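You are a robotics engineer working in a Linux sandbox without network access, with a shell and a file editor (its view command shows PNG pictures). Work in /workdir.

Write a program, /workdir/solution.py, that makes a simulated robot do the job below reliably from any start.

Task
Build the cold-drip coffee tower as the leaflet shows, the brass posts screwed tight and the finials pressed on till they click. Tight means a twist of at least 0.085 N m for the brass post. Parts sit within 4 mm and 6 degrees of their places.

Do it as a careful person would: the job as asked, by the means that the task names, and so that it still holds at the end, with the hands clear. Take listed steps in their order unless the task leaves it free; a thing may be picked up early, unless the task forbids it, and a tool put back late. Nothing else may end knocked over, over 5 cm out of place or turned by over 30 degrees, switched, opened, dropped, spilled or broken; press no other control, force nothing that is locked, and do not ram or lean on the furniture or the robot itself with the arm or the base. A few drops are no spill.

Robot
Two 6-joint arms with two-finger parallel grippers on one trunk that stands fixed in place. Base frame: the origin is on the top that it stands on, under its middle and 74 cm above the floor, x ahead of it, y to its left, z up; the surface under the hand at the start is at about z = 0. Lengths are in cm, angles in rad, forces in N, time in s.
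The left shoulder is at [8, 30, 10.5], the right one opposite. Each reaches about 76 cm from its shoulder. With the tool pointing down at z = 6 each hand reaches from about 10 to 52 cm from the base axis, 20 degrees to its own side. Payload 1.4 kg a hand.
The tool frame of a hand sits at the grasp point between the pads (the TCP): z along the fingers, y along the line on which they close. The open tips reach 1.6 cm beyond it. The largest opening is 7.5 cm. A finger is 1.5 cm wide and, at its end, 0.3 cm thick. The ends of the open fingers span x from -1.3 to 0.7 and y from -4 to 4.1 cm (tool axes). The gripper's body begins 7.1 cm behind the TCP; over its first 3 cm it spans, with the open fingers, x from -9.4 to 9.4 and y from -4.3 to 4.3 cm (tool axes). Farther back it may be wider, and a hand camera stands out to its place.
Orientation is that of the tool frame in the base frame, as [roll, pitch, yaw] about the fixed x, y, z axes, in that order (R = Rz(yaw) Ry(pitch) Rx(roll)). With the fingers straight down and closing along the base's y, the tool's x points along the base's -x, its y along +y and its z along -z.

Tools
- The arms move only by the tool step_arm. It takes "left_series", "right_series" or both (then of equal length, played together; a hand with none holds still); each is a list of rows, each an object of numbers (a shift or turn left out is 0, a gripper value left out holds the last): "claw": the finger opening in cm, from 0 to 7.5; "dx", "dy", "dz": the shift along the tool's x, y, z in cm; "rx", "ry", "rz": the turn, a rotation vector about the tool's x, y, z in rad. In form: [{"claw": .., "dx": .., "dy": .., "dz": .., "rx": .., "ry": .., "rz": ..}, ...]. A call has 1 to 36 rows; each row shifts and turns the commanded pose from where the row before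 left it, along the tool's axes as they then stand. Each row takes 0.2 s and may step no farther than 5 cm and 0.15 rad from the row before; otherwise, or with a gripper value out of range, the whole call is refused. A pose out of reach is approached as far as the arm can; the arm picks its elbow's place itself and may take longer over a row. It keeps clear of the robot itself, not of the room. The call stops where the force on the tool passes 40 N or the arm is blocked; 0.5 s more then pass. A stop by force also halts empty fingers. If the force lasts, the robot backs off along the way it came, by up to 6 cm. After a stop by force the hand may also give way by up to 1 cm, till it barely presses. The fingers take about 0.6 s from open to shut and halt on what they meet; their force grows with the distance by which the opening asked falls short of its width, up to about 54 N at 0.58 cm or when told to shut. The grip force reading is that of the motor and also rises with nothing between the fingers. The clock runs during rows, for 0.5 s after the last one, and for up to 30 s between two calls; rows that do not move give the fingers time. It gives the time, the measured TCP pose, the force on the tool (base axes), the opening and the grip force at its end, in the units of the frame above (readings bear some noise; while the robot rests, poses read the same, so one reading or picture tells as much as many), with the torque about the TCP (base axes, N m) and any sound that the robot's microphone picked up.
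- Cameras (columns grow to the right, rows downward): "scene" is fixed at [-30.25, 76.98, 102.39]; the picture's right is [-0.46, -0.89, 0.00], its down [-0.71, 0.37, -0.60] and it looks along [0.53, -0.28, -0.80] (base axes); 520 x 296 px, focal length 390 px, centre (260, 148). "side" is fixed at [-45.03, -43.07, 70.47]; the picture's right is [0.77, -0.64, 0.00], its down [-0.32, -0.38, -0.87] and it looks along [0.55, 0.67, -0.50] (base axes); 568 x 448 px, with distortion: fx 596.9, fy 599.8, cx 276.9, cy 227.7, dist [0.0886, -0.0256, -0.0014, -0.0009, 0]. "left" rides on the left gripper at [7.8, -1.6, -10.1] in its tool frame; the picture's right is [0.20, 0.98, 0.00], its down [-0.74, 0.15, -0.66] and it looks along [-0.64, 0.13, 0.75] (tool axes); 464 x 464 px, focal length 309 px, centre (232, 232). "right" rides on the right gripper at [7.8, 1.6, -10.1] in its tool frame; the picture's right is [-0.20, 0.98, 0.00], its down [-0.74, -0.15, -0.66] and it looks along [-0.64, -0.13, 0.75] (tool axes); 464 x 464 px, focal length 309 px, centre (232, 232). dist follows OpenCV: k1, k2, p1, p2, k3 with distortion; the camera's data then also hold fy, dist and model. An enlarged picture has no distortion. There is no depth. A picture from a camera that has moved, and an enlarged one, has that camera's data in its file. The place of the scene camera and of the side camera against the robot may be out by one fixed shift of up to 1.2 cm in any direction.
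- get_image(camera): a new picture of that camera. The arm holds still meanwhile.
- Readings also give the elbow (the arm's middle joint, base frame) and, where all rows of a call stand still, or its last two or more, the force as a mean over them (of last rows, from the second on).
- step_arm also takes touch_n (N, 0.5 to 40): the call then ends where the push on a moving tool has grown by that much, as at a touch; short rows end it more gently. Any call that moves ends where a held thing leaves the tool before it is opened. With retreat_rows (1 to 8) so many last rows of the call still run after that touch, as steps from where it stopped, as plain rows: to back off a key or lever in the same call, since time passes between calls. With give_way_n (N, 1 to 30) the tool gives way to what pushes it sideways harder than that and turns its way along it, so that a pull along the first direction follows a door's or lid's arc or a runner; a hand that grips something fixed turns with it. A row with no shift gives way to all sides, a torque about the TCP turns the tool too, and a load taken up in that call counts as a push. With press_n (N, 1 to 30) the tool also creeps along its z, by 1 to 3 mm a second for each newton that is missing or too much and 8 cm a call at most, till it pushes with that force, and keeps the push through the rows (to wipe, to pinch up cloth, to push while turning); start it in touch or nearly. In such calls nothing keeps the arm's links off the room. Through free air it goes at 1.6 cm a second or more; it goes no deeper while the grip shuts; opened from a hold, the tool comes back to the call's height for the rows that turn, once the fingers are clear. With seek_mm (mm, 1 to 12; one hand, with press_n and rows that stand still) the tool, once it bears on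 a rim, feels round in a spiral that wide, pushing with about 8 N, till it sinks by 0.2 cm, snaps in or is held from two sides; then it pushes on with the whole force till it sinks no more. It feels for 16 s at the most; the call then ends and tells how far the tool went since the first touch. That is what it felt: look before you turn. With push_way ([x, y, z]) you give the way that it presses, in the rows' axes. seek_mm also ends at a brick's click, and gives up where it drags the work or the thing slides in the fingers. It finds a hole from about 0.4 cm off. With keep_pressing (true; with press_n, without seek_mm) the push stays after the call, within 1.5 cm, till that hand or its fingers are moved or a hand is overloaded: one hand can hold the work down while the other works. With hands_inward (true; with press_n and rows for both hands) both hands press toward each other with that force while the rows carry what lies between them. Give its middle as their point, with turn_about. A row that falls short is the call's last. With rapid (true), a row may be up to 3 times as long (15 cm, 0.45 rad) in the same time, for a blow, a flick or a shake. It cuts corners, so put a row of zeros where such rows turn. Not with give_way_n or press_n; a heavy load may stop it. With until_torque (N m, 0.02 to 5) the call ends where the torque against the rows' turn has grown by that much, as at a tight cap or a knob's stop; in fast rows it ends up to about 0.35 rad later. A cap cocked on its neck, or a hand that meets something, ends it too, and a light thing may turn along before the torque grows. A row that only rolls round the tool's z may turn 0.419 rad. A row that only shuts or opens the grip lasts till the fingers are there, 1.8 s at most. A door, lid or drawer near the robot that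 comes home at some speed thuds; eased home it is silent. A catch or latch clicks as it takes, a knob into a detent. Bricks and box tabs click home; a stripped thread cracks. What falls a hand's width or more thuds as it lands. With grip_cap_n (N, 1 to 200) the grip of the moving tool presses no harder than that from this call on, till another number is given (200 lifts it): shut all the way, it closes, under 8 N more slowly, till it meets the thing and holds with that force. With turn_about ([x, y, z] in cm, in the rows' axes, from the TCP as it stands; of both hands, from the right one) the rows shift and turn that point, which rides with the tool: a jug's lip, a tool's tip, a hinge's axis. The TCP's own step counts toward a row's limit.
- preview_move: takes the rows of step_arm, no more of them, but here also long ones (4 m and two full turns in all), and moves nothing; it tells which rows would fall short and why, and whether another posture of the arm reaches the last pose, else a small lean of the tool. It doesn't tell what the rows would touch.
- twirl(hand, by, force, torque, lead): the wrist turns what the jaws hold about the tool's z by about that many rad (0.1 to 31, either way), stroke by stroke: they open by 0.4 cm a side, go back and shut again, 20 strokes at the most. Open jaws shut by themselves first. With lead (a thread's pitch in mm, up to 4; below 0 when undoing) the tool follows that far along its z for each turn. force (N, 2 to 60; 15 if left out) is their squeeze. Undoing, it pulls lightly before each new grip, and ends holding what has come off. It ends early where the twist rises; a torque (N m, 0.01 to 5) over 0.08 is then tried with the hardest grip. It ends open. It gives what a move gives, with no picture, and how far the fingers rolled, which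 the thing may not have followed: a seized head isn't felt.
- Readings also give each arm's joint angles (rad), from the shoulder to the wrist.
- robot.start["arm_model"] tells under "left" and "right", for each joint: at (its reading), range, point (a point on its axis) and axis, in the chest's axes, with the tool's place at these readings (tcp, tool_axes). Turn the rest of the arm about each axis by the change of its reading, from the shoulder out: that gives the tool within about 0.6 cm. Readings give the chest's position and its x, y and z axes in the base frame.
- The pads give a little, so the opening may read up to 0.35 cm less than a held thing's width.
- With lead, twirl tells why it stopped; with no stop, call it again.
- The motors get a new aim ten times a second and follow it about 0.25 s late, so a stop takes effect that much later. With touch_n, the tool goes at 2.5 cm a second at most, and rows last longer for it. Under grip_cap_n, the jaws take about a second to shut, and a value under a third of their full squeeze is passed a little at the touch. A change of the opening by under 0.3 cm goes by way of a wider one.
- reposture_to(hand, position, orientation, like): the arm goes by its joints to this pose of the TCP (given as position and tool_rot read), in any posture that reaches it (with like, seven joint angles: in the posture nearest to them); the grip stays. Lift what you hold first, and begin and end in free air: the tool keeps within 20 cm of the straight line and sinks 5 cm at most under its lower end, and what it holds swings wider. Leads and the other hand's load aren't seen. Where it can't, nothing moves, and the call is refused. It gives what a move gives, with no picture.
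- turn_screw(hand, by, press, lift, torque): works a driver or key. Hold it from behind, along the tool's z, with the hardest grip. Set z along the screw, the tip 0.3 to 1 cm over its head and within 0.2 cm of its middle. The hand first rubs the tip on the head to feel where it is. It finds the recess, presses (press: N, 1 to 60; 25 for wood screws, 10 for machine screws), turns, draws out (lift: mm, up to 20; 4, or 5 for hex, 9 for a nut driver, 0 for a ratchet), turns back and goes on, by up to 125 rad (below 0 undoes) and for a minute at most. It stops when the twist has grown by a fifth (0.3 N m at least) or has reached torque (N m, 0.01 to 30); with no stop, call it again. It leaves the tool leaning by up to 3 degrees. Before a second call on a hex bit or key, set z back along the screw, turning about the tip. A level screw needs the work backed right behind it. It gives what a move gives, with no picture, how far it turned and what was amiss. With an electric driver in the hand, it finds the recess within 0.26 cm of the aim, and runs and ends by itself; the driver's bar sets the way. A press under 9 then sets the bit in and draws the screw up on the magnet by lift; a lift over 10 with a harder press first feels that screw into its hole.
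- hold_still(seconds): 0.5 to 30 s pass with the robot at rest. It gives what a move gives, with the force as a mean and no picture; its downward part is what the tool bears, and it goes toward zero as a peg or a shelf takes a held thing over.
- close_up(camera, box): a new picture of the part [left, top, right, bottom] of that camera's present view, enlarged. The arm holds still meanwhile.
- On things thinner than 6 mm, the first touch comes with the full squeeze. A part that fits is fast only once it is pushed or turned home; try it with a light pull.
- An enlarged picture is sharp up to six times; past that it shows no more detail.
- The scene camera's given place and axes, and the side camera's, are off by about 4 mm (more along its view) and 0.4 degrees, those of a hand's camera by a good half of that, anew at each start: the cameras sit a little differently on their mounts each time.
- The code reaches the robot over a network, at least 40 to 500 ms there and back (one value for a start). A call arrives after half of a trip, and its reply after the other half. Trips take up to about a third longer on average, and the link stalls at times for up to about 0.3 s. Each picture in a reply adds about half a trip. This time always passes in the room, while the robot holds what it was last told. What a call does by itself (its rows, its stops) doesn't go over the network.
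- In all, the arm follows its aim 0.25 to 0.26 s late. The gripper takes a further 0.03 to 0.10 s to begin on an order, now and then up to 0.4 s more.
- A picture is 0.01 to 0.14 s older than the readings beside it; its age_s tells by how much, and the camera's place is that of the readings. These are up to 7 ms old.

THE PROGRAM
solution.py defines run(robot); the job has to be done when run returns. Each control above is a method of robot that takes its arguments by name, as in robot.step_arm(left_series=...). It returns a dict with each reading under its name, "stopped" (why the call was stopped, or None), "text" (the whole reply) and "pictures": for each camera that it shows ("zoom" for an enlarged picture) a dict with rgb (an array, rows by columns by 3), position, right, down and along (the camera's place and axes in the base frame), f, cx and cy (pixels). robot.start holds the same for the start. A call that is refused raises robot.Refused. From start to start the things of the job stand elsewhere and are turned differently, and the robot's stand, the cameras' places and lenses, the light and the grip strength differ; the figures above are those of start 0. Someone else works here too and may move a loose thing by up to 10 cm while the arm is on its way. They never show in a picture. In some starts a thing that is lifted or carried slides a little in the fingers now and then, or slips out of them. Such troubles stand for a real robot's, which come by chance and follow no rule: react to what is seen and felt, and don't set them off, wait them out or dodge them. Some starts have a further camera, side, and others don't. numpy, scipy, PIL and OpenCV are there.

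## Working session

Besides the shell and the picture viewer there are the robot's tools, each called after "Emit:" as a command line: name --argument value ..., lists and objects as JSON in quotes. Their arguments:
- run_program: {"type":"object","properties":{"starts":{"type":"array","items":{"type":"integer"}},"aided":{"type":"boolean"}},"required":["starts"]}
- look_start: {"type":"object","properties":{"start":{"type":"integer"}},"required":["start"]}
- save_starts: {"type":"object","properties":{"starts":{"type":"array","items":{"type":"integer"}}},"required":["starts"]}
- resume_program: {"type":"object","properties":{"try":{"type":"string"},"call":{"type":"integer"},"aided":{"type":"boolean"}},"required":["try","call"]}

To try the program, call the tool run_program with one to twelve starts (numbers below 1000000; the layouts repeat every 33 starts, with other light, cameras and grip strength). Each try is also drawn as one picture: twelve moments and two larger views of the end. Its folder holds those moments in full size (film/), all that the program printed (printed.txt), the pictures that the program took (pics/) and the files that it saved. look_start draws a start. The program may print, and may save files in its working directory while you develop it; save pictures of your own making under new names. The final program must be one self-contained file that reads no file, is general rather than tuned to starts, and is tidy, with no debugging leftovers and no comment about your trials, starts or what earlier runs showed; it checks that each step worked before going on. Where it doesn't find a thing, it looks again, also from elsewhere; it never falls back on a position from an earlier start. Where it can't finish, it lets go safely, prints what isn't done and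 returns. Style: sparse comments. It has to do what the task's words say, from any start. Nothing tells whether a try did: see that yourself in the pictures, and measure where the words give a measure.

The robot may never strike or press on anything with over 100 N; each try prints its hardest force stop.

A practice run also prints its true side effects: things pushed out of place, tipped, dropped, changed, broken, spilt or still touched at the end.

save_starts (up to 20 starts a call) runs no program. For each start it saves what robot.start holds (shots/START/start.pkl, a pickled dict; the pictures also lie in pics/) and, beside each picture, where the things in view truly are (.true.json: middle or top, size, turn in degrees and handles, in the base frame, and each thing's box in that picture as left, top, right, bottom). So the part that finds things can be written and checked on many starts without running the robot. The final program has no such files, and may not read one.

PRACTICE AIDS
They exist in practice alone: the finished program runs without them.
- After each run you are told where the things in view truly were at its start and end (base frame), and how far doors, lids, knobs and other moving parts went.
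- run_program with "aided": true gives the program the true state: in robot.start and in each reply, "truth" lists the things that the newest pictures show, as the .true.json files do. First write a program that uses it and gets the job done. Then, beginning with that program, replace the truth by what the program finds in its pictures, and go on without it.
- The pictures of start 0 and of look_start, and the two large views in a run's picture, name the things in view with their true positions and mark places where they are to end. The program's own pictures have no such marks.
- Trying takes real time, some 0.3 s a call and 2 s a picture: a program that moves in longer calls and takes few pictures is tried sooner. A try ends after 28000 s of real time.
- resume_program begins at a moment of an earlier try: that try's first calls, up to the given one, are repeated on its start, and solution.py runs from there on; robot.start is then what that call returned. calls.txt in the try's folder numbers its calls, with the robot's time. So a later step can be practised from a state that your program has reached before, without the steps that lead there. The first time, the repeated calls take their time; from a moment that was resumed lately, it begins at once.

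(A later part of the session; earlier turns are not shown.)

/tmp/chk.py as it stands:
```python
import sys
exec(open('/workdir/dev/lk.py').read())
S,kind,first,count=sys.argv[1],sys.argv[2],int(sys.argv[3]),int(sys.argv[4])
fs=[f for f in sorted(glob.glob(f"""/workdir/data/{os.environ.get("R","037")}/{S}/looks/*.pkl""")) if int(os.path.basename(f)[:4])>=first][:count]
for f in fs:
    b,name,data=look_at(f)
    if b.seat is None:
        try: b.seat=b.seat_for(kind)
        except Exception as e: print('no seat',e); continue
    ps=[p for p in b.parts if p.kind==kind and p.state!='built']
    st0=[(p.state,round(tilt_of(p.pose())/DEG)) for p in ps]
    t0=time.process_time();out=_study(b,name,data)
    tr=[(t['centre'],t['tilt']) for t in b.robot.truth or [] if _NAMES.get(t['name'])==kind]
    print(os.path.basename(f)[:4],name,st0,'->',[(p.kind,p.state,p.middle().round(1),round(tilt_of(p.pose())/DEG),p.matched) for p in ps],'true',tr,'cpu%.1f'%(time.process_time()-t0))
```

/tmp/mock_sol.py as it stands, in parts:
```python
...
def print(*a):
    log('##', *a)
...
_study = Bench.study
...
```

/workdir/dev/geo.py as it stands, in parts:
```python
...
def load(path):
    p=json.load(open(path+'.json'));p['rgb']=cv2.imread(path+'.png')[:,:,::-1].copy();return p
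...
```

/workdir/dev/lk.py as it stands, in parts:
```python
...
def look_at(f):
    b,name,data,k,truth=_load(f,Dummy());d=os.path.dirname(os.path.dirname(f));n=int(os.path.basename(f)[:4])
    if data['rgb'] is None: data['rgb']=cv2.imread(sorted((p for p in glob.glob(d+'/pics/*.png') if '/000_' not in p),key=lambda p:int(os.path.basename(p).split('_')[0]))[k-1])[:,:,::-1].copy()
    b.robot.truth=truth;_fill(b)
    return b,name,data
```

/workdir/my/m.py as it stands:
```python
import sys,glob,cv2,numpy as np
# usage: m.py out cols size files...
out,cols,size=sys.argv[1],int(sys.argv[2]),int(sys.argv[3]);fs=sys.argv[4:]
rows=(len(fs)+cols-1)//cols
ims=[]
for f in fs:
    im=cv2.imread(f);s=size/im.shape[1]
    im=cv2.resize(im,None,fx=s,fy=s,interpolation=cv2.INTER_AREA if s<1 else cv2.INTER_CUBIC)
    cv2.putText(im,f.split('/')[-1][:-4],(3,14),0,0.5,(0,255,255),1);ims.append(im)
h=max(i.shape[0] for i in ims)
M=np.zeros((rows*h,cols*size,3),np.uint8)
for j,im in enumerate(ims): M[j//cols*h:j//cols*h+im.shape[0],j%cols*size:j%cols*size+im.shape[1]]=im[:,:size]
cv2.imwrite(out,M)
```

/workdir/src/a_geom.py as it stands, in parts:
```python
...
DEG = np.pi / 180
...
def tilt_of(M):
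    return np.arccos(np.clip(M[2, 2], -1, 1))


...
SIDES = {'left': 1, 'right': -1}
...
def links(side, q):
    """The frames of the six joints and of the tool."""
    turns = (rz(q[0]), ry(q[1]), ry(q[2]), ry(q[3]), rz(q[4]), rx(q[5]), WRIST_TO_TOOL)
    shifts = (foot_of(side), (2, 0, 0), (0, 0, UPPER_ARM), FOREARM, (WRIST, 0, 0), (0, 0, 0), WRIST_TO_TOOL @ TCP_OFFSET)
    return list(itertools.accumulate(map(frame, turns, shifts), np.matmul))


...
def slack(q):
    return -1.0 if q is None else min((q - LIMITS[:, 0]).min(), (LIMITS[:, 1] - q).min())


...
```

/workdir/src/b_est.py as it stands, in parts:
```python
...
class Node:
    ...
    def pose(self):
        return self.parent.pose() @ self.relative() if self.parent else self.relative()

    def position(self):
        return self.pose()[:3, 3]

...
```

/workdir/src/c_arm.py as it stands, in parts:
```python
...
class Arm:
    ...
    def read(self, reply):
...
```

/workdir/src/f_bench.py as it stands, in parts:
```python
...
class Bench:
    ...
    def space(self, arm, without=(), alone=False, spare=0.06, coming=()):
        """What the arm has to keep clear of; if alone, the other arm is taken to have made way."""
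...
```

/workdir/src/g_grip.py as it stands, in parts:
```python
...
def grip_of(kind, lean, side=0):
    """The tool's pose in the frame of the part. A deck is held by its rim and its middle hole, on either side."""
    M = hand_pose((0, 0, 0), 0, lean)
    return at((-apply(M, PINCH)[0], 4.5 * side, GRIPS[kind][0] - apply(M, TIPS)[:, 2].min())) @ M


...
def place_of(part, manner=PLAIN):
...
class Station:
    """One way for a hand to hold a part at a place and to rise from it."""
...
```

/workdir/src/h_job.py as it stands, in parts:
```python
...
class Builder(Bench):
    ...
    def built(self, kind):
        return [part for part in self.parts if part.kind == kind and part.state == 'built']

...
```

```bash
cd /workdir && awk '/^STEP 16/{f=1} f' data/041/430/log.txt | cut -c1-200 | head -44; ls data/041/430/views | tail -70 | head -12 | tr '\n' ' '; cat dev/chk.py
```

```text
STEP 16 wide call 757 t 1543.1 cpu 114
 > carry  Place(wide [36.1  17.08 20.82])
 > plan Place(wide [10.23  0.75  0.  ]) Place(wide [36.1  17.08 20.82])
 < plan [St(l wide h-126 lean40 cost0.8 at [10.23  0.75  0.  ]) .. St(l wide h-5 lean40 cost0.5 at [36.1  17.08 20.82])]  cpu0.4
 > take St(l wide h-126 lean40 cost0.8 at [10.23  0.75  0.  ])
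   758 t1550 step l n26 claw 7.5  [12.04, 3.96, 14.57] F [0.5, 0.6, 1.3] Tz -0.07 w 7.49 0.2  
   759 look left f309 cpu0.2 wideL:0.75/74 
   760 t1553 step l n7   [12.24, 3.82, 9.3] F [-1.0, 0.1, 2.3] Tz -0.05 w 7.49 0.1  
   761 look left f309 cpu0.1 wideL:0.67/97 
   762 t1556 step l n6   [12.29, 3.63, 5.47] F [-0.1, -0.8, 2.6] Tz 0.02 w 7.49 0.0  
   763 t1558 step l n1 claw 0.0 {'grip_cap_n': 25} [12.24, 3.61, 5.38] F [2.1, -0.9, 3.2] Tz -0.01 w 5.66 23.4  
   764 t1561 step l n7   [12.57, 3.56, 14.66] F [-0.7, -0.7, -0.1] Tz 0.02 w 2.99 0.0 stopped in row 7 (left hand): the held thing left the tool; the commanded pose is now the measured one stopped in 
 > lose Part(wide [10.53  0.48  9.31] tilt 0.6)
## the wide slipped out of the fingers; trying again
 > peek   
   765 t1563 step l n6 claw 7.5  [15.8, 12.55, 16.57] F [1.7, -0.8, -2.2] Tz -0.02 w 7.51 0.0  
   766 look left f309 cpu1.9 REJECTED MISSING wide
 > peek   
   767 t1568 step l n7 claw 7.5  [15.25, 13.4, 19.2] F [-0.1, 1.0, -3.1] Tz 0.01 w 7.51 0.0  
   768 look left f309 cpu2.2 baseB:0.89/28 lidL:0.70/100 brassB:0.78/17 MISSING wide
 > peek   
   769 t1576 step r n20 claw 7.5  [17.82, -9.67, 14.88] F [1.8, 0.5, 1.3] Tz 0.0 w 7.45 0.0  
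   770 look right f309 cpu1.8 baseB:0.90/35 deckB:0.83/11 deckB:0.96/22 brassB:0.76/29 valveL:0.68/48 MISSING wide
 > peek   
   771 t1580 step l n5 claw 7.5  [11.35, 14.83, 14.63] F [1.0, 0.8, 1.6] Tz -0.06 w 7.51 0.2  
   772 look left f309 cpu1.5 baseB:0.89/39 deckB:0.84/15 lidL:0.60/26 brassB:0.86/52 MISSING wide
   773 look side f1157 cpu3.2 baseB:0.93/35 deckB:0.94/7 deckB:0.89/36 beakeB:0.96/13 narroB:0.97/18 brassB:0.77/51 blackB:0.82/54 MISSING wide
 > peek   
   774 t1588 step l n4 claw 7.5  [15.35, 15.8, 14.47] F [-0.5, -1.6, 1.7] Tz 0.03 w 7.51 0.1  
   775 look left f309 cpu2.3 baseB:0.90/47 deckB:0.85/17 collaB:0.93/16 beakeB:0.90/21 narroB:0.69/17 brassB:0.87/55 MISSING wide
 > peek   
   776 t1593 step r n5 claw 7.5  [25.8, -4.54, 16.44] F [-2.0, -1.4, -1.6] Tz 0.01 w 7.45 0.1  
   777 look right f309 cpu2.0 baseB:0.94/60 deckB:0.88/3 deckB:0.85/27 collaB:0.72/20 beakeB:0.94/21 narroB:0.70/22 spreaB:0.66/13 brassB:0.83/52 brassB:0.70/22 brassB:0.89/61 blackB:0.96/39 blackB:0.
 > peek   
   778 t1600 step l n15 claw 7.5  [10.97, 12.77, 12.43] F [-1.4, 0.7, -1.7] Tz 0.03 w 7.51 0.2  
   779 look left f309 cpu1.1 REJECTED MISSING wide
 > peek   
   780 t1604 step l n9 claw 7.5  [15.42, 15.6, 16.61] F [0.2, 0.2, -2.6] Tz -0.05 w 7.51 0.1  
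   781 look left f309 cpu2.2 REJECTED MISSING wide
 > peek   
   782 t1610 step r n11 claw 7.5  [6.22, -6.47, 17.26] F [-0.2, -0.4, -2.1] Tz -0.01 w 7.45 0.1  
   783 look right f309 cpu0.9 REJECTED MISSING wide
 > peek   
   784 t1617 step r n20 claw 7.5  [10.94, -9.99, 16.21] F [-0.1, -0.5, -1.7] Tz 0.02 w 7.45 0.1  
0851.jpg 0853.jpg 0854.jpg 0856.jpg 0858.jpg 0860.jpg 0862.jpg 0864.jpg 0866.jpg 0868.jpg 0870.jpg 0872.jpg import sys
exec(open('/workdir/dev/lk.py').read())
R,S,kind,first,count=sys.argv[1],sys.argv[2],sys.argv[3],int(sys.argv[4]),int(sys.argv[5])
fs=[f for f in sorted(glob.glob(f"/workdir/data/{R}/{S}/looks/*.pkl")) if int(os.path.basename(f)[:4])>=first][:count]
for f in fs:
    b,name,data=look_at(f)
    ps=[p for p in b.parts if p.kind==kind and p.state!='built']
    st0=[(p.state,round(tilt_of(p.pose())/DEG)) for p in ps]
    t0=time.process_time();out=_study(b,name,data)
    tr=[(t['centre'],t['tilt']) for t in b.robot.truth or [] if _NAMES.get(t['name'])==kind]
    print(os.path.basename(f)[:4],name,st0,'->',[(p.state,p.middle().round(1).tolist(),round(tilt_of(p.pose())/DEG),p.matched,p in out and round(out[p].quality,2)) for p in ps],'true',tr,'cpu%.1f'%(time.process_time()-t0))
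```

```bash
cd /workdir && sed -n 196,216p data/041/428/log.txt | cut -c1-420
```

```text
   162 t388 step l n4   [33.71, -7.29, 11.02] F [1.0, -3.2, 4.9] Tz 0.09 w 1.57 55.2  
   163 t390 step l n4   [33.65, -7.33, 10.99] F [2.8, -4.0, 7.5] Tz 0.04 w 1.57 55.1  
 < lower  off [-0.03  0.1   0.03] h 0.12 tilt 0.0 cpu0.0
   164 t392 step l n1 claw 3.3  [33.64, -7.33, 11.01] F [0.4, -0.3, -0.1] Tz 0.01 w 3.29 0.1  
   165 t394 step l n6   [34.0, -7.37, 17.93] F [-4.0, 4.3, -3.4] Tz 0.02 w 3.29 0.0  
 > confirm left Part(brass [33.83 -7.65  2.72] tilt 0.1) Place(brass [33.83 -7.65  2.72])
   166 look left f309 cpu0.2 baseB:0.94/25 collaL:0.75/22 lidL:0.78/90 narroL:0.60/64 filteL:0.68/84 finiaL:0.89/100 brassB:0.76/91 brassB:0.79/100 
 < confirm None miss [-0.03  0.02  0.06] tilt 0.5 cpu0.2
 > tighten Part(brass [33.83 -7.66  2.72] tilt 0.1)
 > plan_strokes Part(brass [33.83 -7.66  2.72] tilt 0.1)
 < plan_strokes St(r brass h89 lean0 cost1.4 at [33.83 -7.66  2.72])[148.76 -51.24]  cpu0.2
   167 t398 step l n13   [33.47, 22.7, 50.36] F [0.4, -0.4, -1.8] Tz -0.03 w 3.29 0.0  
   168 t402 step r n16 claw 3.3  [32.94, -8.56, 17.14] F [0.2, 0.0, 0.3] Tz -0.05 w 3.29 0.0  
   169 look right f309 cpu0.2 baseB:0.87/81 deckL:0.88/27 deckL:0.80/61 narroL:0.64/51 finiaL:0.83/100 finiaL:0.85/100 brassB:0.77/100 brassB:0.83/100 brassB:0.77/100 blackL:0.81/100 blackL:0.77/75 
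   170 t406 step r n8   [32.41, -7.69, 13.53] F [-3.7, -1.7, 4.7] Tz 0.03 w 3.28 0.0 stopped in row 8 (right hand): the force on the tool passed its limit at 44 N (the readings are from after the stop); the commanded pose is now the measured one stops so far: 1, the hardest at 44 N | stopped in row 8 (right hand): the force on the tool passed its limit at 44 N (the readings are from after the stop); the commanded pos
   171 t407 step r n5   [32.61, -7.78, 16.33] F [-3.2, -4.2, -2.8] Tz 0.01 w 3.3 0.0  right hand out of reach, approached as far as the arm can: row 3 (row 3: joint 4 at its end (1 is at the shoulder); short by 0.7 cm and 0.0 rad) | stops so far: 1, the hardest at 44 N
## the right arm was stopped: out of reach; trying again
 > confirm left Part(brass [33.78 -7.7   2.81] tilt 0.1) Place(brass [33.81 -7.68  2.72])
   172 look left f309 cpu0.1 REJECTED 
 > peek   None 45 None
   173 t411 step r n14 claw 7.5  [29.02, -7.99, 13.25] F [1.2, 1.3, 2.9] Tz 0.05 w 7.52 0.0  stops so far: 1, the hardest at 44 N
```

```bash
cd /workdir/data/041 && python ../../my/m.py ../../my/a.png 3 620 430/views/{0766,0768,0770,0777,0783}.jpg 428/views/0169.jpg; grep -n "look right" 428/log.txt | head -8 | cut -c1-300
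```

```text
5:   10 look right f309 cpu0.0 REJECTED MISSING base collar lid narrow spreader filter finial
11:   14 look right f309 cpu0.9 baseL:0.90/95 deckL:0.79/58 deckL:0.83/10 collaL:0.72/30 lidL:0.80/100 narroL:0.75/63 finiaL:0.86/100 brassL:0.67/100 brassL:0.55/62 brassL:0.82/53 blackL:0.78/18 valveL:0.73/72 MISSING spreader
17:   18 look right f309 cpu0.4 baseL:0.88/88 deckL:0.83/83 deckL:0.76/96 lidL:0.77/79 narroL:0.65/74 spreaL:0.80/100 finiaL:0.88/100 finiaL:0.94/100 brassL:0.73/100 brassL:0.51/57 brassL:0.83/55 valveL:0.73/100 
62:   48 look right f309 cpu0.2 baseB:0.90/32 deckL:0.82/82 deckL:0.86/74 narroL:0.73/100 finiaL:0.81/100 brassB:0.81/100 
105:   91 look right f309 cpu0.2 baseB:0.90/30 deckL:0.86/83 deckL:0.87/75 narroL:0.73/100 finiaL:0.81/100 brassB:0.82/100 
209:   169 look right f309 cpu0.2 baseB:0.87/81 deckL:0.88/27 deckL:0.80/61 narroL:0.64/51 finiaL:0.83/100 finiaL:0.85/100 brassB:0.77/100 brassB:0.83/100 brassB:0.77/100 blackL:0.81/100 blackL:0.77/75 
217:   174 look right f309 cpu0.2 baseB:0.81/71 deckL:0.83/26 collaL:0.79/50 lidL:0.75/100 narroL:0.62/50 filteL:0.80/100 brassB:0.80/100 brassB:0.84/100 brassB:0.78/94 
224:   177 look right f309 cpu0.3 baseB:0.88/81 deckL:0.86/46 deckL:0.83/81 narroL:0.61/66 finiaL:0.86/100 finiaL:0.84/100 brassB:0.80/100 brassB:0.85/100 brassB:0.76/100 blackL:0.83/100 blackL:0.75/100 blackL:0.69/57 
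```

View /workdir/my/a.png

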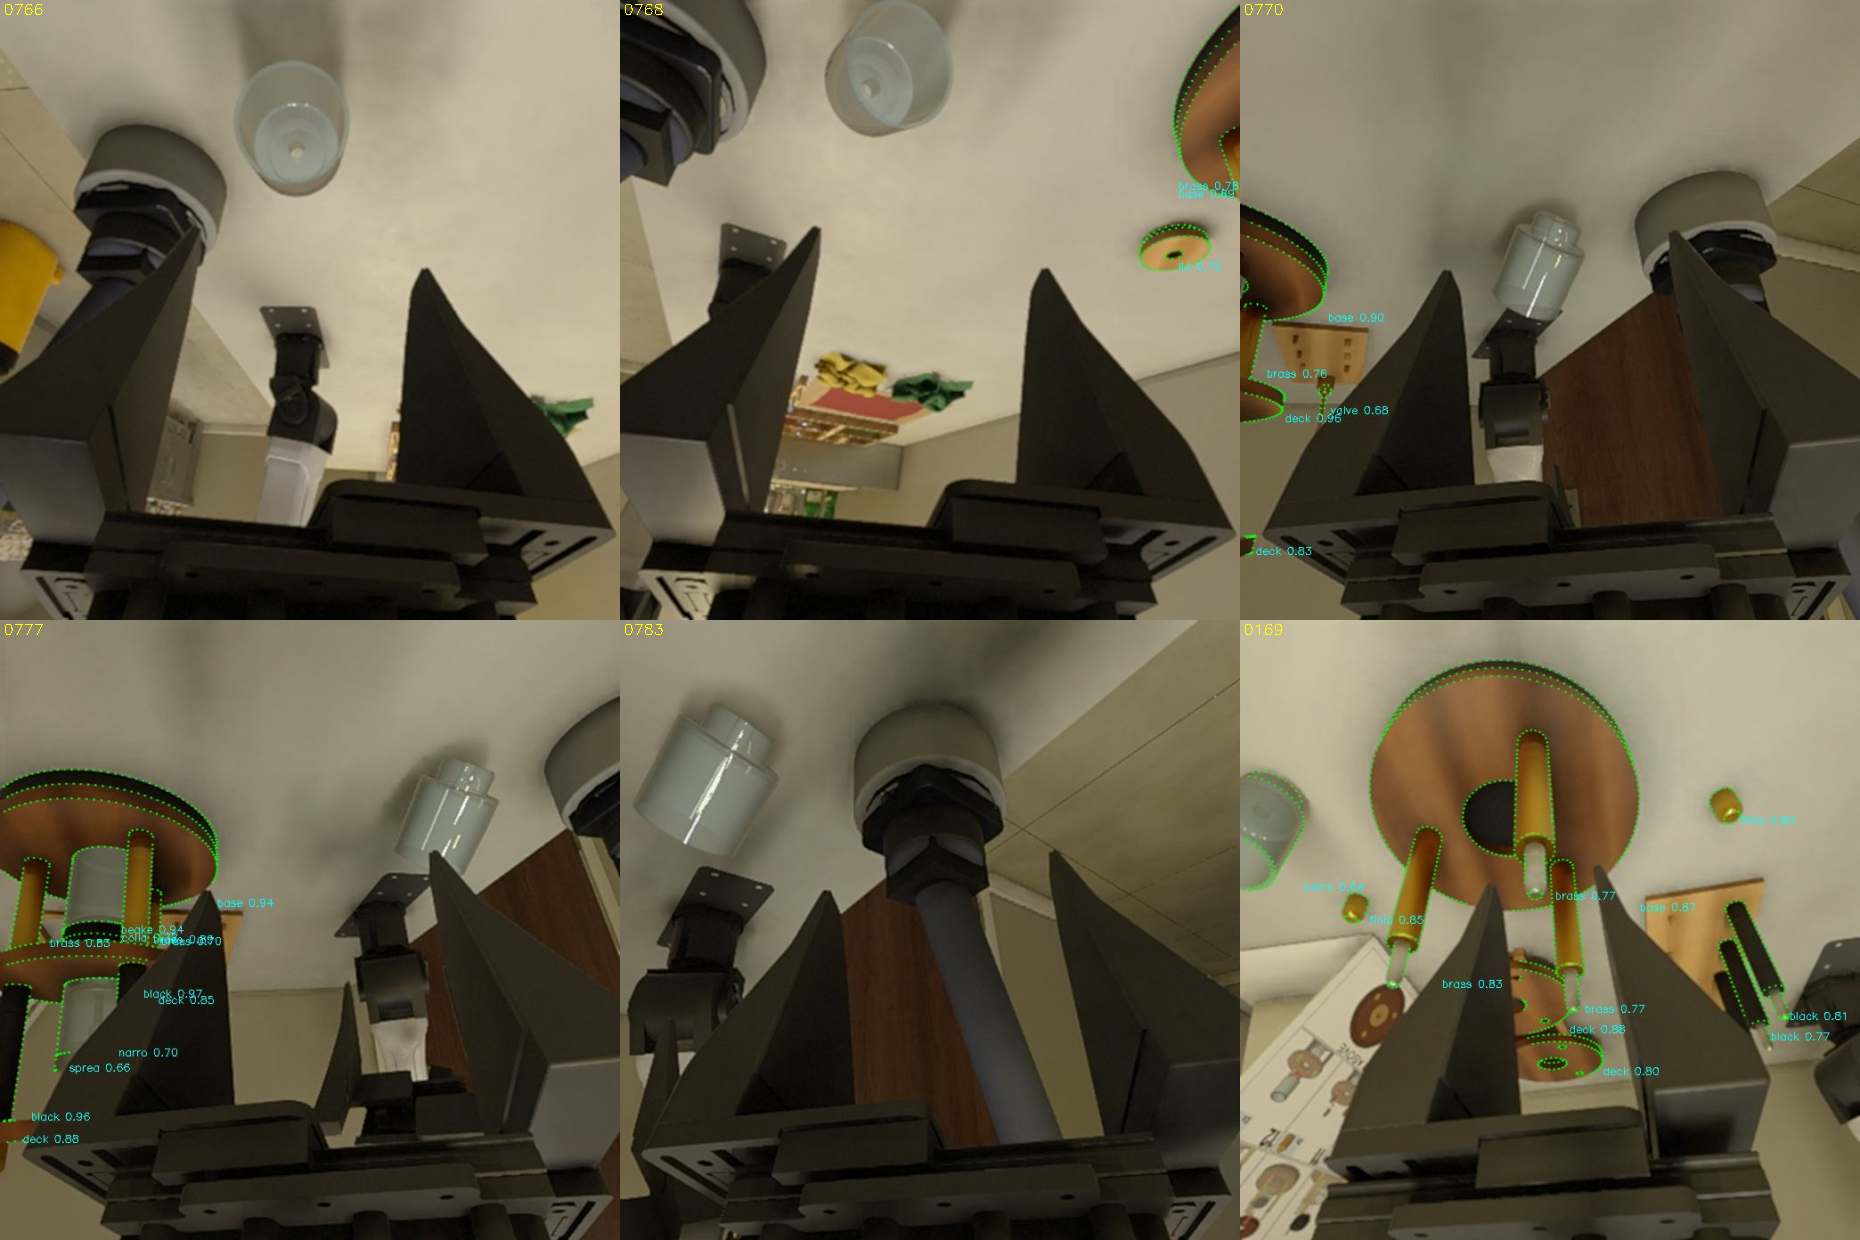

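```bash
cd /workdir && export OMP_NUM_THREADS=1; cat dev/lk.py; cat > my/t1.py <<'E'
exec(open('/workdir/dev/lk.py').read())
b,name,data=look_at('/workdir/data/041/428/looks/0169.pkl')
arm=b.arms['right']
print('before',arm.pose()[:3,3],arm.reading[:3,3],arm.command[:3,3],arm.q,arm.free_moves)
_study(b,name,data)
print('after',arm.pose()[:3,3], tilt_of(arm.pose())/DEG)
post=[p for p in b.built('brass')][-1]
for p in b.built('brass'): print(p.position())
post=min(b.built('brass'),key=lambda p:p.position()[1])
st=Station(b.space(arm,[post],spare=0.015),place_of(post),88.76*DEG,grip_of('brass',0))
for h,(M,q) in zip(st.heights,st.way): print(h,M[:3,3],q,links('right',q)[6][:3,3],slack(q))
mv=pickle.load(open('/workdir/data/041/428/moves.pkl','rb'))
for m in mv:
    if m['side']=='right' and 100<m['n']<180: print(m['n'],m['q'],m['path'][-1]-m['q'],(m['reading']-m['expected'])[:3,3],m['moves'],m['stopped'] and 'STOP',m['free'])
E
python my/t1.py
```

```text
"""offline access to the looks of a run"""
import sys,os,glob,pickle
_src=''.join(open(f).read() for f in sorted(glob.glob('/workdir/src/[a-z]_*.py')))+open('/workdir/dev/wrap.py').read().replace('#CFG#','CFG.update(views=False)')
open('/tmp/lk_sol.py','w').write(_src);exec(compile(_src,'/tmp/lk_sol.py','exec'))
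_LOG[0]=open('/dev/null','w');print=_print
def _fill(b):
    for a in b.arms.values(): a.refused=getattr(a,'refused',[])
    b.seat=getattr(b,"seat",None)
    for p in b.parts+[b.rack]: p.tumbled=getattr(p,"tumbled",p.handled or p.fallen())
    b.daring=getattr(b,"daring",0);b.decoys=getattr(b,"decoys",[])
    for p in b.parts+[b.rack]:
        if not hasattr(p,"ray"):
            p.ray,p.handled=None,False;p.trusted=p.pose() if p.ever_seen else None
            if p.ever_seen and p.state!="held": b.known_free+=list(p.position()[:2]+circle(max(RADIUS[p.kind],4),8))
            if p is b.rack and p.ever_seen: p.state="loose"
class Dummy: n=0;pics=0;truth=None
def look_at(f):
    b,name,data,k,truth=_load(f,Dummy());d=os.path.dirname(os.path.dirname(f));n=int(os.path.basename(f)[:4])
    if data['rgb'] is None: data['rgb']=cv2.imread(sorted((p for p in glob.glob(d+'/pics/*.png') if '/000_' not in p),key=lambda p:int(os.path.basename(p).split('_')[0]))[k-1])[:,:,::-1].copy()
    b.robot.truth=truth;_fill(b)
    return b,name,data
before [33.12 -8.99 16.86] [32.94 -8.56 17.14] [33.31 -8.51 17.23] [ 0.7   0.31 -0.31  1.46  0.14 -0.84] 4
after [33.16 -8.96 16.86] 171.2101277622811
[33.78 -7.7   2.81]
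[42.13 -3.01  2.41]
[33.93  1.86  2.41]
0.0 [33.78 -7.8  10.81] [ 0.76  0.43 -0.21  1.33  0.02 -0.77] [33.51 -7.41 11.  ] 0.20228369520336087
1.37 [33.78 -7.8  12.18] [ 0.76  0.43 -0.27  1.39  0.02 -0.77] [33.53 -7.42 12.37] 0.1463735005481992
2.7025 [33.78 -7.8  13.51] [ 0.76  0.44 -0.33  1.44  0.02 -0.77] [33.55 -7.42 13.71] 0.09021760551931957
4.035 [33.78 -7.8  14.84] [ 0.76  0.45 -0.4   1.5   0.02 -0.77] [33.57 -7.43 15.04] 0.031834057919031045
5.3675 [33.77 -8.22 16.16] [ 0.74  0.41 -0.41  1.51  0.06 -0.8 ] [33.6  -7.86 16.38] 0.02292185304389127
6.7 [33.75 -9.05 17.39] [ 0.68  0.33 -0.35  1.47  0.14 -0.85] [33.63 -8.71 17.67] 0.0605130635625899
168 [ 0.7   0.31 -0.31  1.46  0.14 -0.84] [-0.02  0.02 -0.04  0.01 -0.   -0.  ] [-0.81 -0.08 -0.29] 4 None True
173 [ 0.85 -0.13  0.39  0.82 -0.32  0.6 ] [-0.    0.01 -0.01 -0.02 -0.01  0.01] [-0.6  -0.33 -0.27] 1 None True
176 [ 0.68  0.32 -0.35  1.47  0.13 -0.83] [ 0.    0.01 -0.    0.    0.   -0.01] [-0.06 -0.11  0.16] 2 None True
178 [ 0.77  0.42 -0.21  1.34  0.02 -0.77] [-0.    0.   -0.    0.   -0.01 -0.  ] [-0.15  0.1  -0.03] 3 None True
179 [ 0.79  0.26  0.02  1.27  0.02 -1.78] [ 0.01  0.   -0.    0.01 -0.   -0.  ] [ 0.13 -0.05 -0.1 ] 4 None True
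```

```bash
cd /workdir && export OMP_NUM_THREADS=1; cat > my/t2.py <<'E'
exec(open('/workdir/dev/lk.py').read())
R=[]
for f in glob.glob('/workdir/data/041/*/moves.pkl'):
    mv=pickle.load(open(f,'rb'))
    for side in SIDES:
        ms=[m for m in mv if m['side']==side]
        for a,c in zip(ms,ms[1:]):
            if a['free'] and c['free'] and not a['stopped'] and not c['stopped'] and c['moves']>=1 and c['n']-a['n']<4:
                R.append((*(a['reading']-a['expected'])[:3,3],*(c['reading']-c['expected'])[:3,3],a['moves'],norm(a['q']-a['q0']),norm(c['q']-c['q0']),a['rest'],c['rest']))
R=np.array(R);r=norm(R[:,:3],axis=1);print(len(R),np.percentile(r,[50,75,90,95,99,100]))
for name,sel in (('long first',R[:,7]>0.5),('short first',R[:,7]<=0.5)):
  for lo,hi in ((0,.2),(.2,.3),(.3,.4),(.4,.5),(.5,.7),(.7,1),(1,9)):
    k=(r>=lo)&(r<hi)&((R[:,6]>=3)|(r>=1))&sel&(R[:,8]<0.8)
    if k.sum():
        a,c=R[k,:3],R[k,3:6]
        print(name,lo,hi,k.sum(),'carry-over %.2f'%((a*c).sum()/(a*a).sum()),'xy %.2f'%((a*c)[:,:2].sum()/(a*a)[:,:2].sum()),'z %.2f'%((a*c)[:,2].sum()/(a*a)[:,2].sum()),'next',np.percentile(norm(c[:,:2],axis=1),[50,90,100]))
E
python my/t2.py
```

```text
2302 [0.17 0.24 0.32 0.39 0.53 8.95]
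long first 0 0.2 304 carry-over 0.10 xy 0.11 z 0.07 next [0.11 0.22 0.41]
long first 0.2 0.3 167 carry-over 0.21 xy 0.32 z -0.02 next [0.15 0.26 0.32]
long first 0.3 0.4 79 carry-over 0.23 xy 0.28 z 0.12 next [0.15 0.27 0.43]
long first 0.4 0.5 33 carry-over 0.27 xy 0.33 z 0.12 next [0.2  0.33 0.54]
long first 0.5 0.7 12 carry-over 0.35 xy 0.34 z 0.39 next [0.16 0.39 0.42]
long first 0.7 1 3 carry-over 0.32 xy 0.11 z 0.55 next [0.14 0.27 0.3 ]
long first 1 9 1 carry-over -0.01 xy 0.02 z -0.07 next [0.22 0.22 0.22]
short first 0 0.2 741 carry-over 0.20 xy 0.27 z 0.09 next [0.08 0.17 0.5 ]
short first 0.2 0.3 250 carry-over 0.31 xy 0.27 z 0.38 next [0.11 0.21 0.43]
short first 0.3 0.4 70 carry-over 0.31 xy 0.36 z 0.26 next [0.1  0.23 0.33]
short first 0.4 0.5 15 carry-over 0.48 xy 0.52 z 0.44 next [0.14 0.27 0.32]
short first 0.5 0.7 8 carry-over 0.40 xy 0.41 z 0.40 next [0.23 0.33 0.5 ]
short first 1 9 1 carry-over 0.18 xy 0.28 z 0.04 next [0.39 0.39 0.39]
```

```bash
cd /workdir && awk '/^STEP 14/{f=1} /^STEP 15/{f=0} f' data/041/436/log.txt | grep -v " step " | cut -c1-170 | head -50; awk '/^STEP 15/{f=1} /^STEP 16/{f=0} f' data/041/435/log.txt | grep -E "##|> (take|push|set_down|make_room|lose)|< plan|out of reach" | cut -c1-250 | head -50
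```

```text
STEP 14 finial call 471 t 910.1 cpu 64
 > carry  Place(finial [33.88 41.65 22.41])
 > plan Place(finial [11.13 40.13  0.  ]) Place(finial [33.88 41.65 22.41])
 < plan [St(l finial h78 lean28 cost2.7 at [15.23 68.05  0.  ]) .. St(l finial h30 lean28 cost1.8 at [33.88 41.65 22.41])]  cpu0.8
 > take St(l finial h78 lean28 cost2.7 at [15.23 68.05  0.  ])
   473 look left f309 cpu0.1 finiaL:0.88/100 valveL:0.87/100 
   475 look left f309 cpu0.1 finiaL:0.85/100 valveL:0.83/81 
 > set_down St(l finial h30 lean28 cost2.3 at [33.88 41.65 22.41])
 > lose Part(finial [28.95 44.84 27.37] tilt 4.8)
## the finial slipped out of the fingers; trying again
 > peek    50
   481 look left f309 cpu1.0 deckB:0.94/82 deckB:0.92/3 narroB:0.79/18 spreaB:0.76/57 finiaB:0.86/100 blackB:0.93/50 blackB:0.75/22 valveL:0.84/89 
 > peek   None 60 [ 0.57  0.64 -0.52]
   483 look left f309 cpu1.2 baseB:0.89/23 deckB:0.89/26 finiaL:0.42/100 brassB:0.90/38 blackB:0.73/15 
 > peek   None 60 [ 0.74  0.34 -0.58]
   485 look left f309 cpu0.3 baseB:0.92/77 deckB:0.88/35 collaB:0.79/27 beakeB:0.93/11 narroB:0.80/20 spreaB:0.96/9 finiaL:0.63/100 brassB:0.86/63 brassB:0.96/44 blackB:0
 > lose Part(finial [51.89 63.64  1.25] tilt 90.4)
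 > peek   
   487 look left f309 cpu1.5 baseB:0.92/65 deckB:0.95/20 collaB:0.85/37 beakeB:0.90/29 narroB:0.86/13 brassB:0.86/41 brassB:0.95/47 valveL:0.85/100 
 > peek   None 60 [ 0.79 -0.47 -0.4 ]
   489 look left f309 cpu0.3 baseB:0.89/24 finiaL:0.09/100 
 > peek   None 60 [ 0.79 -0.47 -0.4 ]
 > lose Part(finial [41.1  26.51  3.18] tilt 89.9)
   491 look left f309 cpu0.6 baseB:0.90/39 deckB:0.97/6 deckB:0.86/30 beakeB:0.94/5 narroB:0.95/10 brassB:0.82/11 brassB:0.91/46 blackB:0.82/44 finiaM:0.14/100 MISSING fi
 > peek   
   493 look left f309 cpu1.2 baseB:0.91/50 finiaL:0.61/81 brassB:0.91/40 
 > peek   None 60 [ 0.83 -0.2  -0.52]
   495 look left f309 cpu0.2 baseB:0.84/21 deckB:0.95/13 deckB:0.93/29 narroB:0.82/21 brassB:0.67/38 blackB:0.84/59 
 > peek   None 60 [ 0.83 -0.2  -0.52]
   497 look left f309 cpu0.2 baseB:0.88/27 deckB:0.98/6 deckB:0.93/32 narroB:0.88/22 brassB:0.66/35 blackB:0.91/51 valveL:0.86/100 
 > lose Part(finial [36.43 42.    3.35] tilt 89.8)
 > peek    50
   499 look left f309 cpu0.7 deckB:0.92/53 spreaB:0.92/6 finiaB:0.87/100 blackB:0.96/20 blackB:0.85/15 blackB:0.92/10 MISSING finial
   500 look side f857 cpu0.3 baseB:0.84/27 deckB:0.66/15 deckB:0.60/18 lidL:0.86/75 wideL:0.61/70 brassB:0.78/23 blackB:0.76/36 valveL:0.81/33 
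 > peek   None 60 [ 0.41  0.3  -0.86]
   502 look left f309 cpu0.2 finiaL:0.53/100 valveL:0.85/100 
 > peek   None 60 [ 0.41  0.3  -0.86]
   504 look left f309 cpu0.1 deckB:0.92/9 finiaL:0.69/100 blackB:0.77/8 valveL:0.89/100 
 > carry  Place(finial [33.85 41.65 22.4 ])
 > plan Place(finial [11.17 40.05  0.01]) Place(finial [33.85 41.65 22.4 ])
 < plan [St(l finial h36 lean40 cost2.8 at [53.08 64.    0.2 ]) .. St(l finial h42 lean40 cost2.0 at [33.85 41.65 22.4 ])]  cpu0.7
 > take St(l finial h36 lean40 cost2.8 at [53.08 64.    0.2 ])
   507 look left WARY
   508 t987 hold r n0  {'seconds': 3} [31.38, -23.16, 28.8] F [-0.7, -0.1, 0.9] Tz -0.03 w 7.5 0.1  
   509 look left f309 cpu0.2 finiaL:0.44/82 
 > lose Part(finial [52.81 63.86  0.43] tilt 0.1)
## the finial is not where it was; trying again
 > peek   
   512 look left f309 cpu0.8 deckB:0.95/30 deckB:0.96/12 blackB:0.88/44 MISSING finial
 > peek   
 < plan [St(l finial h24 lean34 cost2.5 at [20.5  25.11  0.  ]) .. St(l finial h30 lean34 cost1.7 at [33.94 32.16 22.41])]  cpu0.5
 > take St(l finial h24 lean34 cost2.5 at [20.5  25.11  0.  ])
 > set_down St(l finial h-24 lean34 cost1.8 at [33.93 32.17 22.4 ])
 > lose Part(finial [29.22 30.75 24.81] tilt 6.8)
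## the finial slipped out of the fingers; trying again
 > lose Part(finial [34.34 42.13 23.71] tilt 90.4)
 > lose Part(finial [39.69 30.97  3.19] tilt 90.2)
 < plan None  cpu9.6
## no way to carry the finial; trying again
 < plan None  cpu8.0
 < plan None  cpu9.4
## no way to carry the finial; trying again
 < plan None  cpu8.1
 < plan None  cpu8.8
 > make_room Part(finial [14.75 29.89  0.67] tilt 85.6)
 > push Part(finial [14.75 29.89  0.67] tilt 85.6)   [ 0.5  -0.87  0.  ]
## no way to carry the finial; trying again
 < plan None  cpu6.8
 < plan None  cpu8.8
 > make_room Part(finial [14.73 29.9   0.65] tilt 85.2)
 > push Part(finial [14.73 29.9   0.65] tilt 85.2)   [ 0.5  -0.87  0.  ]
## no way to carry the finial; trying again
 < plan [St(l finial h-44 lean46 cost9.0 at [14.73 29.91  0.89]) tilt85 .. St(l finial h120 lean46 cost7.3 at [ 6.8 60.   0. ])]  cpu0.6
 > take St(l finial h-44 lean46 cost9.0 at [14.73 29.91  0.89]) tilt85
 > lose Part(finial [14.73 29.89  0.67] tilt 85.2)
## the finial is not where it was; trying again
 < plan [St(l finial h-34 lean46 cost9.3 at [14.66 30.    0.89]) tilt84 .. St(l finial h78 lean46 cost7.0 at [ 6.8 60.   0. ])]  cpu0.6
 > take St(l finial h-34 lean46 cost9.3 at [14.66 30.    0.89]) tilt84
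## the finial is not where it was; trying again
 < plan [St(l finial h-34 lean46 cost8.8 at [14.66 30.    0.89]) tilt84 .. St(l finial h102 lean46 cost7.2 at [ 6.8 60.   0. ])]  cpu0.6
 > take St(l finial h-34 lean46 cost8.8 at [14.66 30.    0.89]) tilt84
## the finial has to be taken in another way; trying again
 < plan None  cpu2.1
 < plan None  cpu2.9
 > make_room Part(finial [16.36 28.79  0.98] tilt 90.1)
## no way to carry the finial; trying again
 < plan None  cpu2.6
 < plan None  cpu3.1
 > make_room Part(finial [16.36 28.79  0.98] tilt 90.1)
 > push Part(finial [16.36 28.79  0.98] tilt 90.1)   [ 0.5  -0.87  0.  ]
 > lose Part(finial [16.39 29.02  0.86] tilt 89.1)
   549 t1132 step l n14   [16.09, 28.92, 2.47] F [-1.8, -1.0, 0.5] Tz 0.03 w 0.53 0.0  left hand out of reach, approached as far as the arm can: row 2 (row 2: the arm would meet the robot's body; short by 1.2 cm and 0.0 rad)
## the left arm was stopped: out of reach; trying again
 > lose Part(finial [14.72 25.64  0.75] tilt 0.1)
 > lose Part(finial [66.3  67.38 -0.06] tilt 0.0)
 < plan [St(l finial h-21 lean-124 cost5.0 at [15.76 26.17  0.92]) tilt91 .. St(l finial h0 lean-124 cost6.5 at [12.7 60.   0.9]) tilt90]  cpu10.1
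 > take St(l finial h-21 lean-124 cost5.0 at [15.76 26.17  0.92]) tilt91
   576 t1189 step l n8   [14.28, 26.01, 10.43] F [1.8, -1.1, 0.7] Tz 0.01 w 1.65 53.8  left hand out of reach, approached as far as the arm can: row 7 (row 7: joint 4 at its end (1 is at the shoulder); short by 0.6 cm and 0.052 rad)
## the left arm was stopped: out of reach; trying again
 > set_down St(l finial h-30 lean-124 cost5.9 at [ 7.75 59.45  0.9 ]) tilt90
```

```bash
cd /workdir && awk '/^STEP 14/{f=1} /^STEP 15/{f=0} f' data/041/436/log.txt | grep -v " step " | cut -c1-170 | sed -n 50,90p; cd data/041/436; python ../../../my/m.py ../../../my/a.png 3 620 views/{0483,0502,0504,0509}.jpg ../../../runs/041_start436/film/11*.png
```

```text
 > peek   
   514 look left f309 cpu1.4 baseB:0.91/22 valveL:0.88/100 
 > peek   None 60 [ 0.51  0.64 -0.58]
   516 look left f309 cpu0.7 finiaL:0.45/90 valveL:0.93/94 
 > peek   None 60 [ 0.51  0.64 -0.58]
   518 look left f309 cpu0.7 valveL:0.93/71 finiaL:0.37/93 
 > lose Part(finial [29.31 75.91  1.8 ] tilt 112.9)
 > peek   
   520 look left f309 cpu1.4 baseB:0.98/4 valveL:0.86/100 
 > peek   None 60 [ 0.77  0.43 -0.47]
   522 look left f309 cpu0.2 baseB:0.94/40 deckB:0.87/22 finiaL:0.82/100 brassB:0.89/48 valveL:0.88/100 
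 > carry  Place(finial [33.84 41.64 22.4 ])
 > plan Place(finial [56.33 65.36  0.89]) Place(finial [33.84 41.64 22.4 ])
 < plan None  cpu0.7
 > peek   None 45 None
   524 look left f309 cpu0.1 baseB:0.92/14 deckB:0.91/15 finiaL:0.57/100 
## no way to carry the finial; trying again
 > carry  Place(finial [33.77 41.63 22.4 ])
 > plan Place(finial [56.17 65.29  0.89]) Place(finial [33.77 41.63 22.4 ])
 < plan None  cpu0.6
 > plan Place(finial [56.17 65.29  0.89]) Place(finial [33.77 41.63 22.4 ])
 < plan None  cpu1.1
 > peek   None 45 None
   526 look left f309 cpu0.1 lidL:0.86/100 
## no way to carry the finial; trying again
 > carry  Place(finial [33.77 41.63 22.4 ])
 > plan Place(finial [11.09 40.    0.01]) Place(finial [33.77 41.63 22.4 ])
 < plan [St(l finial h12 lean-16 cost2.5 at [11.09 40.    0.01]) .. St(l finial h12 lean34 cost2.5 at [33.77 41.63 22.4 ])]  cpu2.5
 > take St(l finial h12 lean-16 cost2.5 at [11.09 40.    0.01])
   530 look left f309 cpu0.2 wideL:0.94/23 finiaL:0.71/100 valveL:0.82/35 
   532 look left f309 cpu0.1 finiaL:0.84/100 
 > set_down St(l finial h-84 lean-16 cost3.2 at [16.4  2.4  0. ])
   537 look left f309 cpu0.2 lidL:0.86/100 finiaH:0.76/71 
   540 look left f772 cpu0.1 finiaH:0.87/68 
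 < line_up None off [-0.05  0.1   0.74] h 0.74 tilt 0.7 cpu0.2
 < lower  off [-0.04  0.17 -0.07] h 0.03 tilt 0.1 cpu0.0
 > carry  Place(finial [33.77 41.63 22.4 ])
 > plan Place(finial [16.4  2.4  0. ]) Place(finial [33.77 41.63 22.4 ])
 < plan [St(l finial h-78 lean45 cost2.6 at [16.4  2.4  0. ]) .. St(l finial h6 lean45 cost2.0 at [33.77 41.63 22.4 ])]  cpu0.6
 > take St(l finial h-78 lean45 cost2.6 at [16.4  2.4  0. ])
   548 look left f309 cpu0.1 lidL:0.90/100 finiaL:0.85/65 
```

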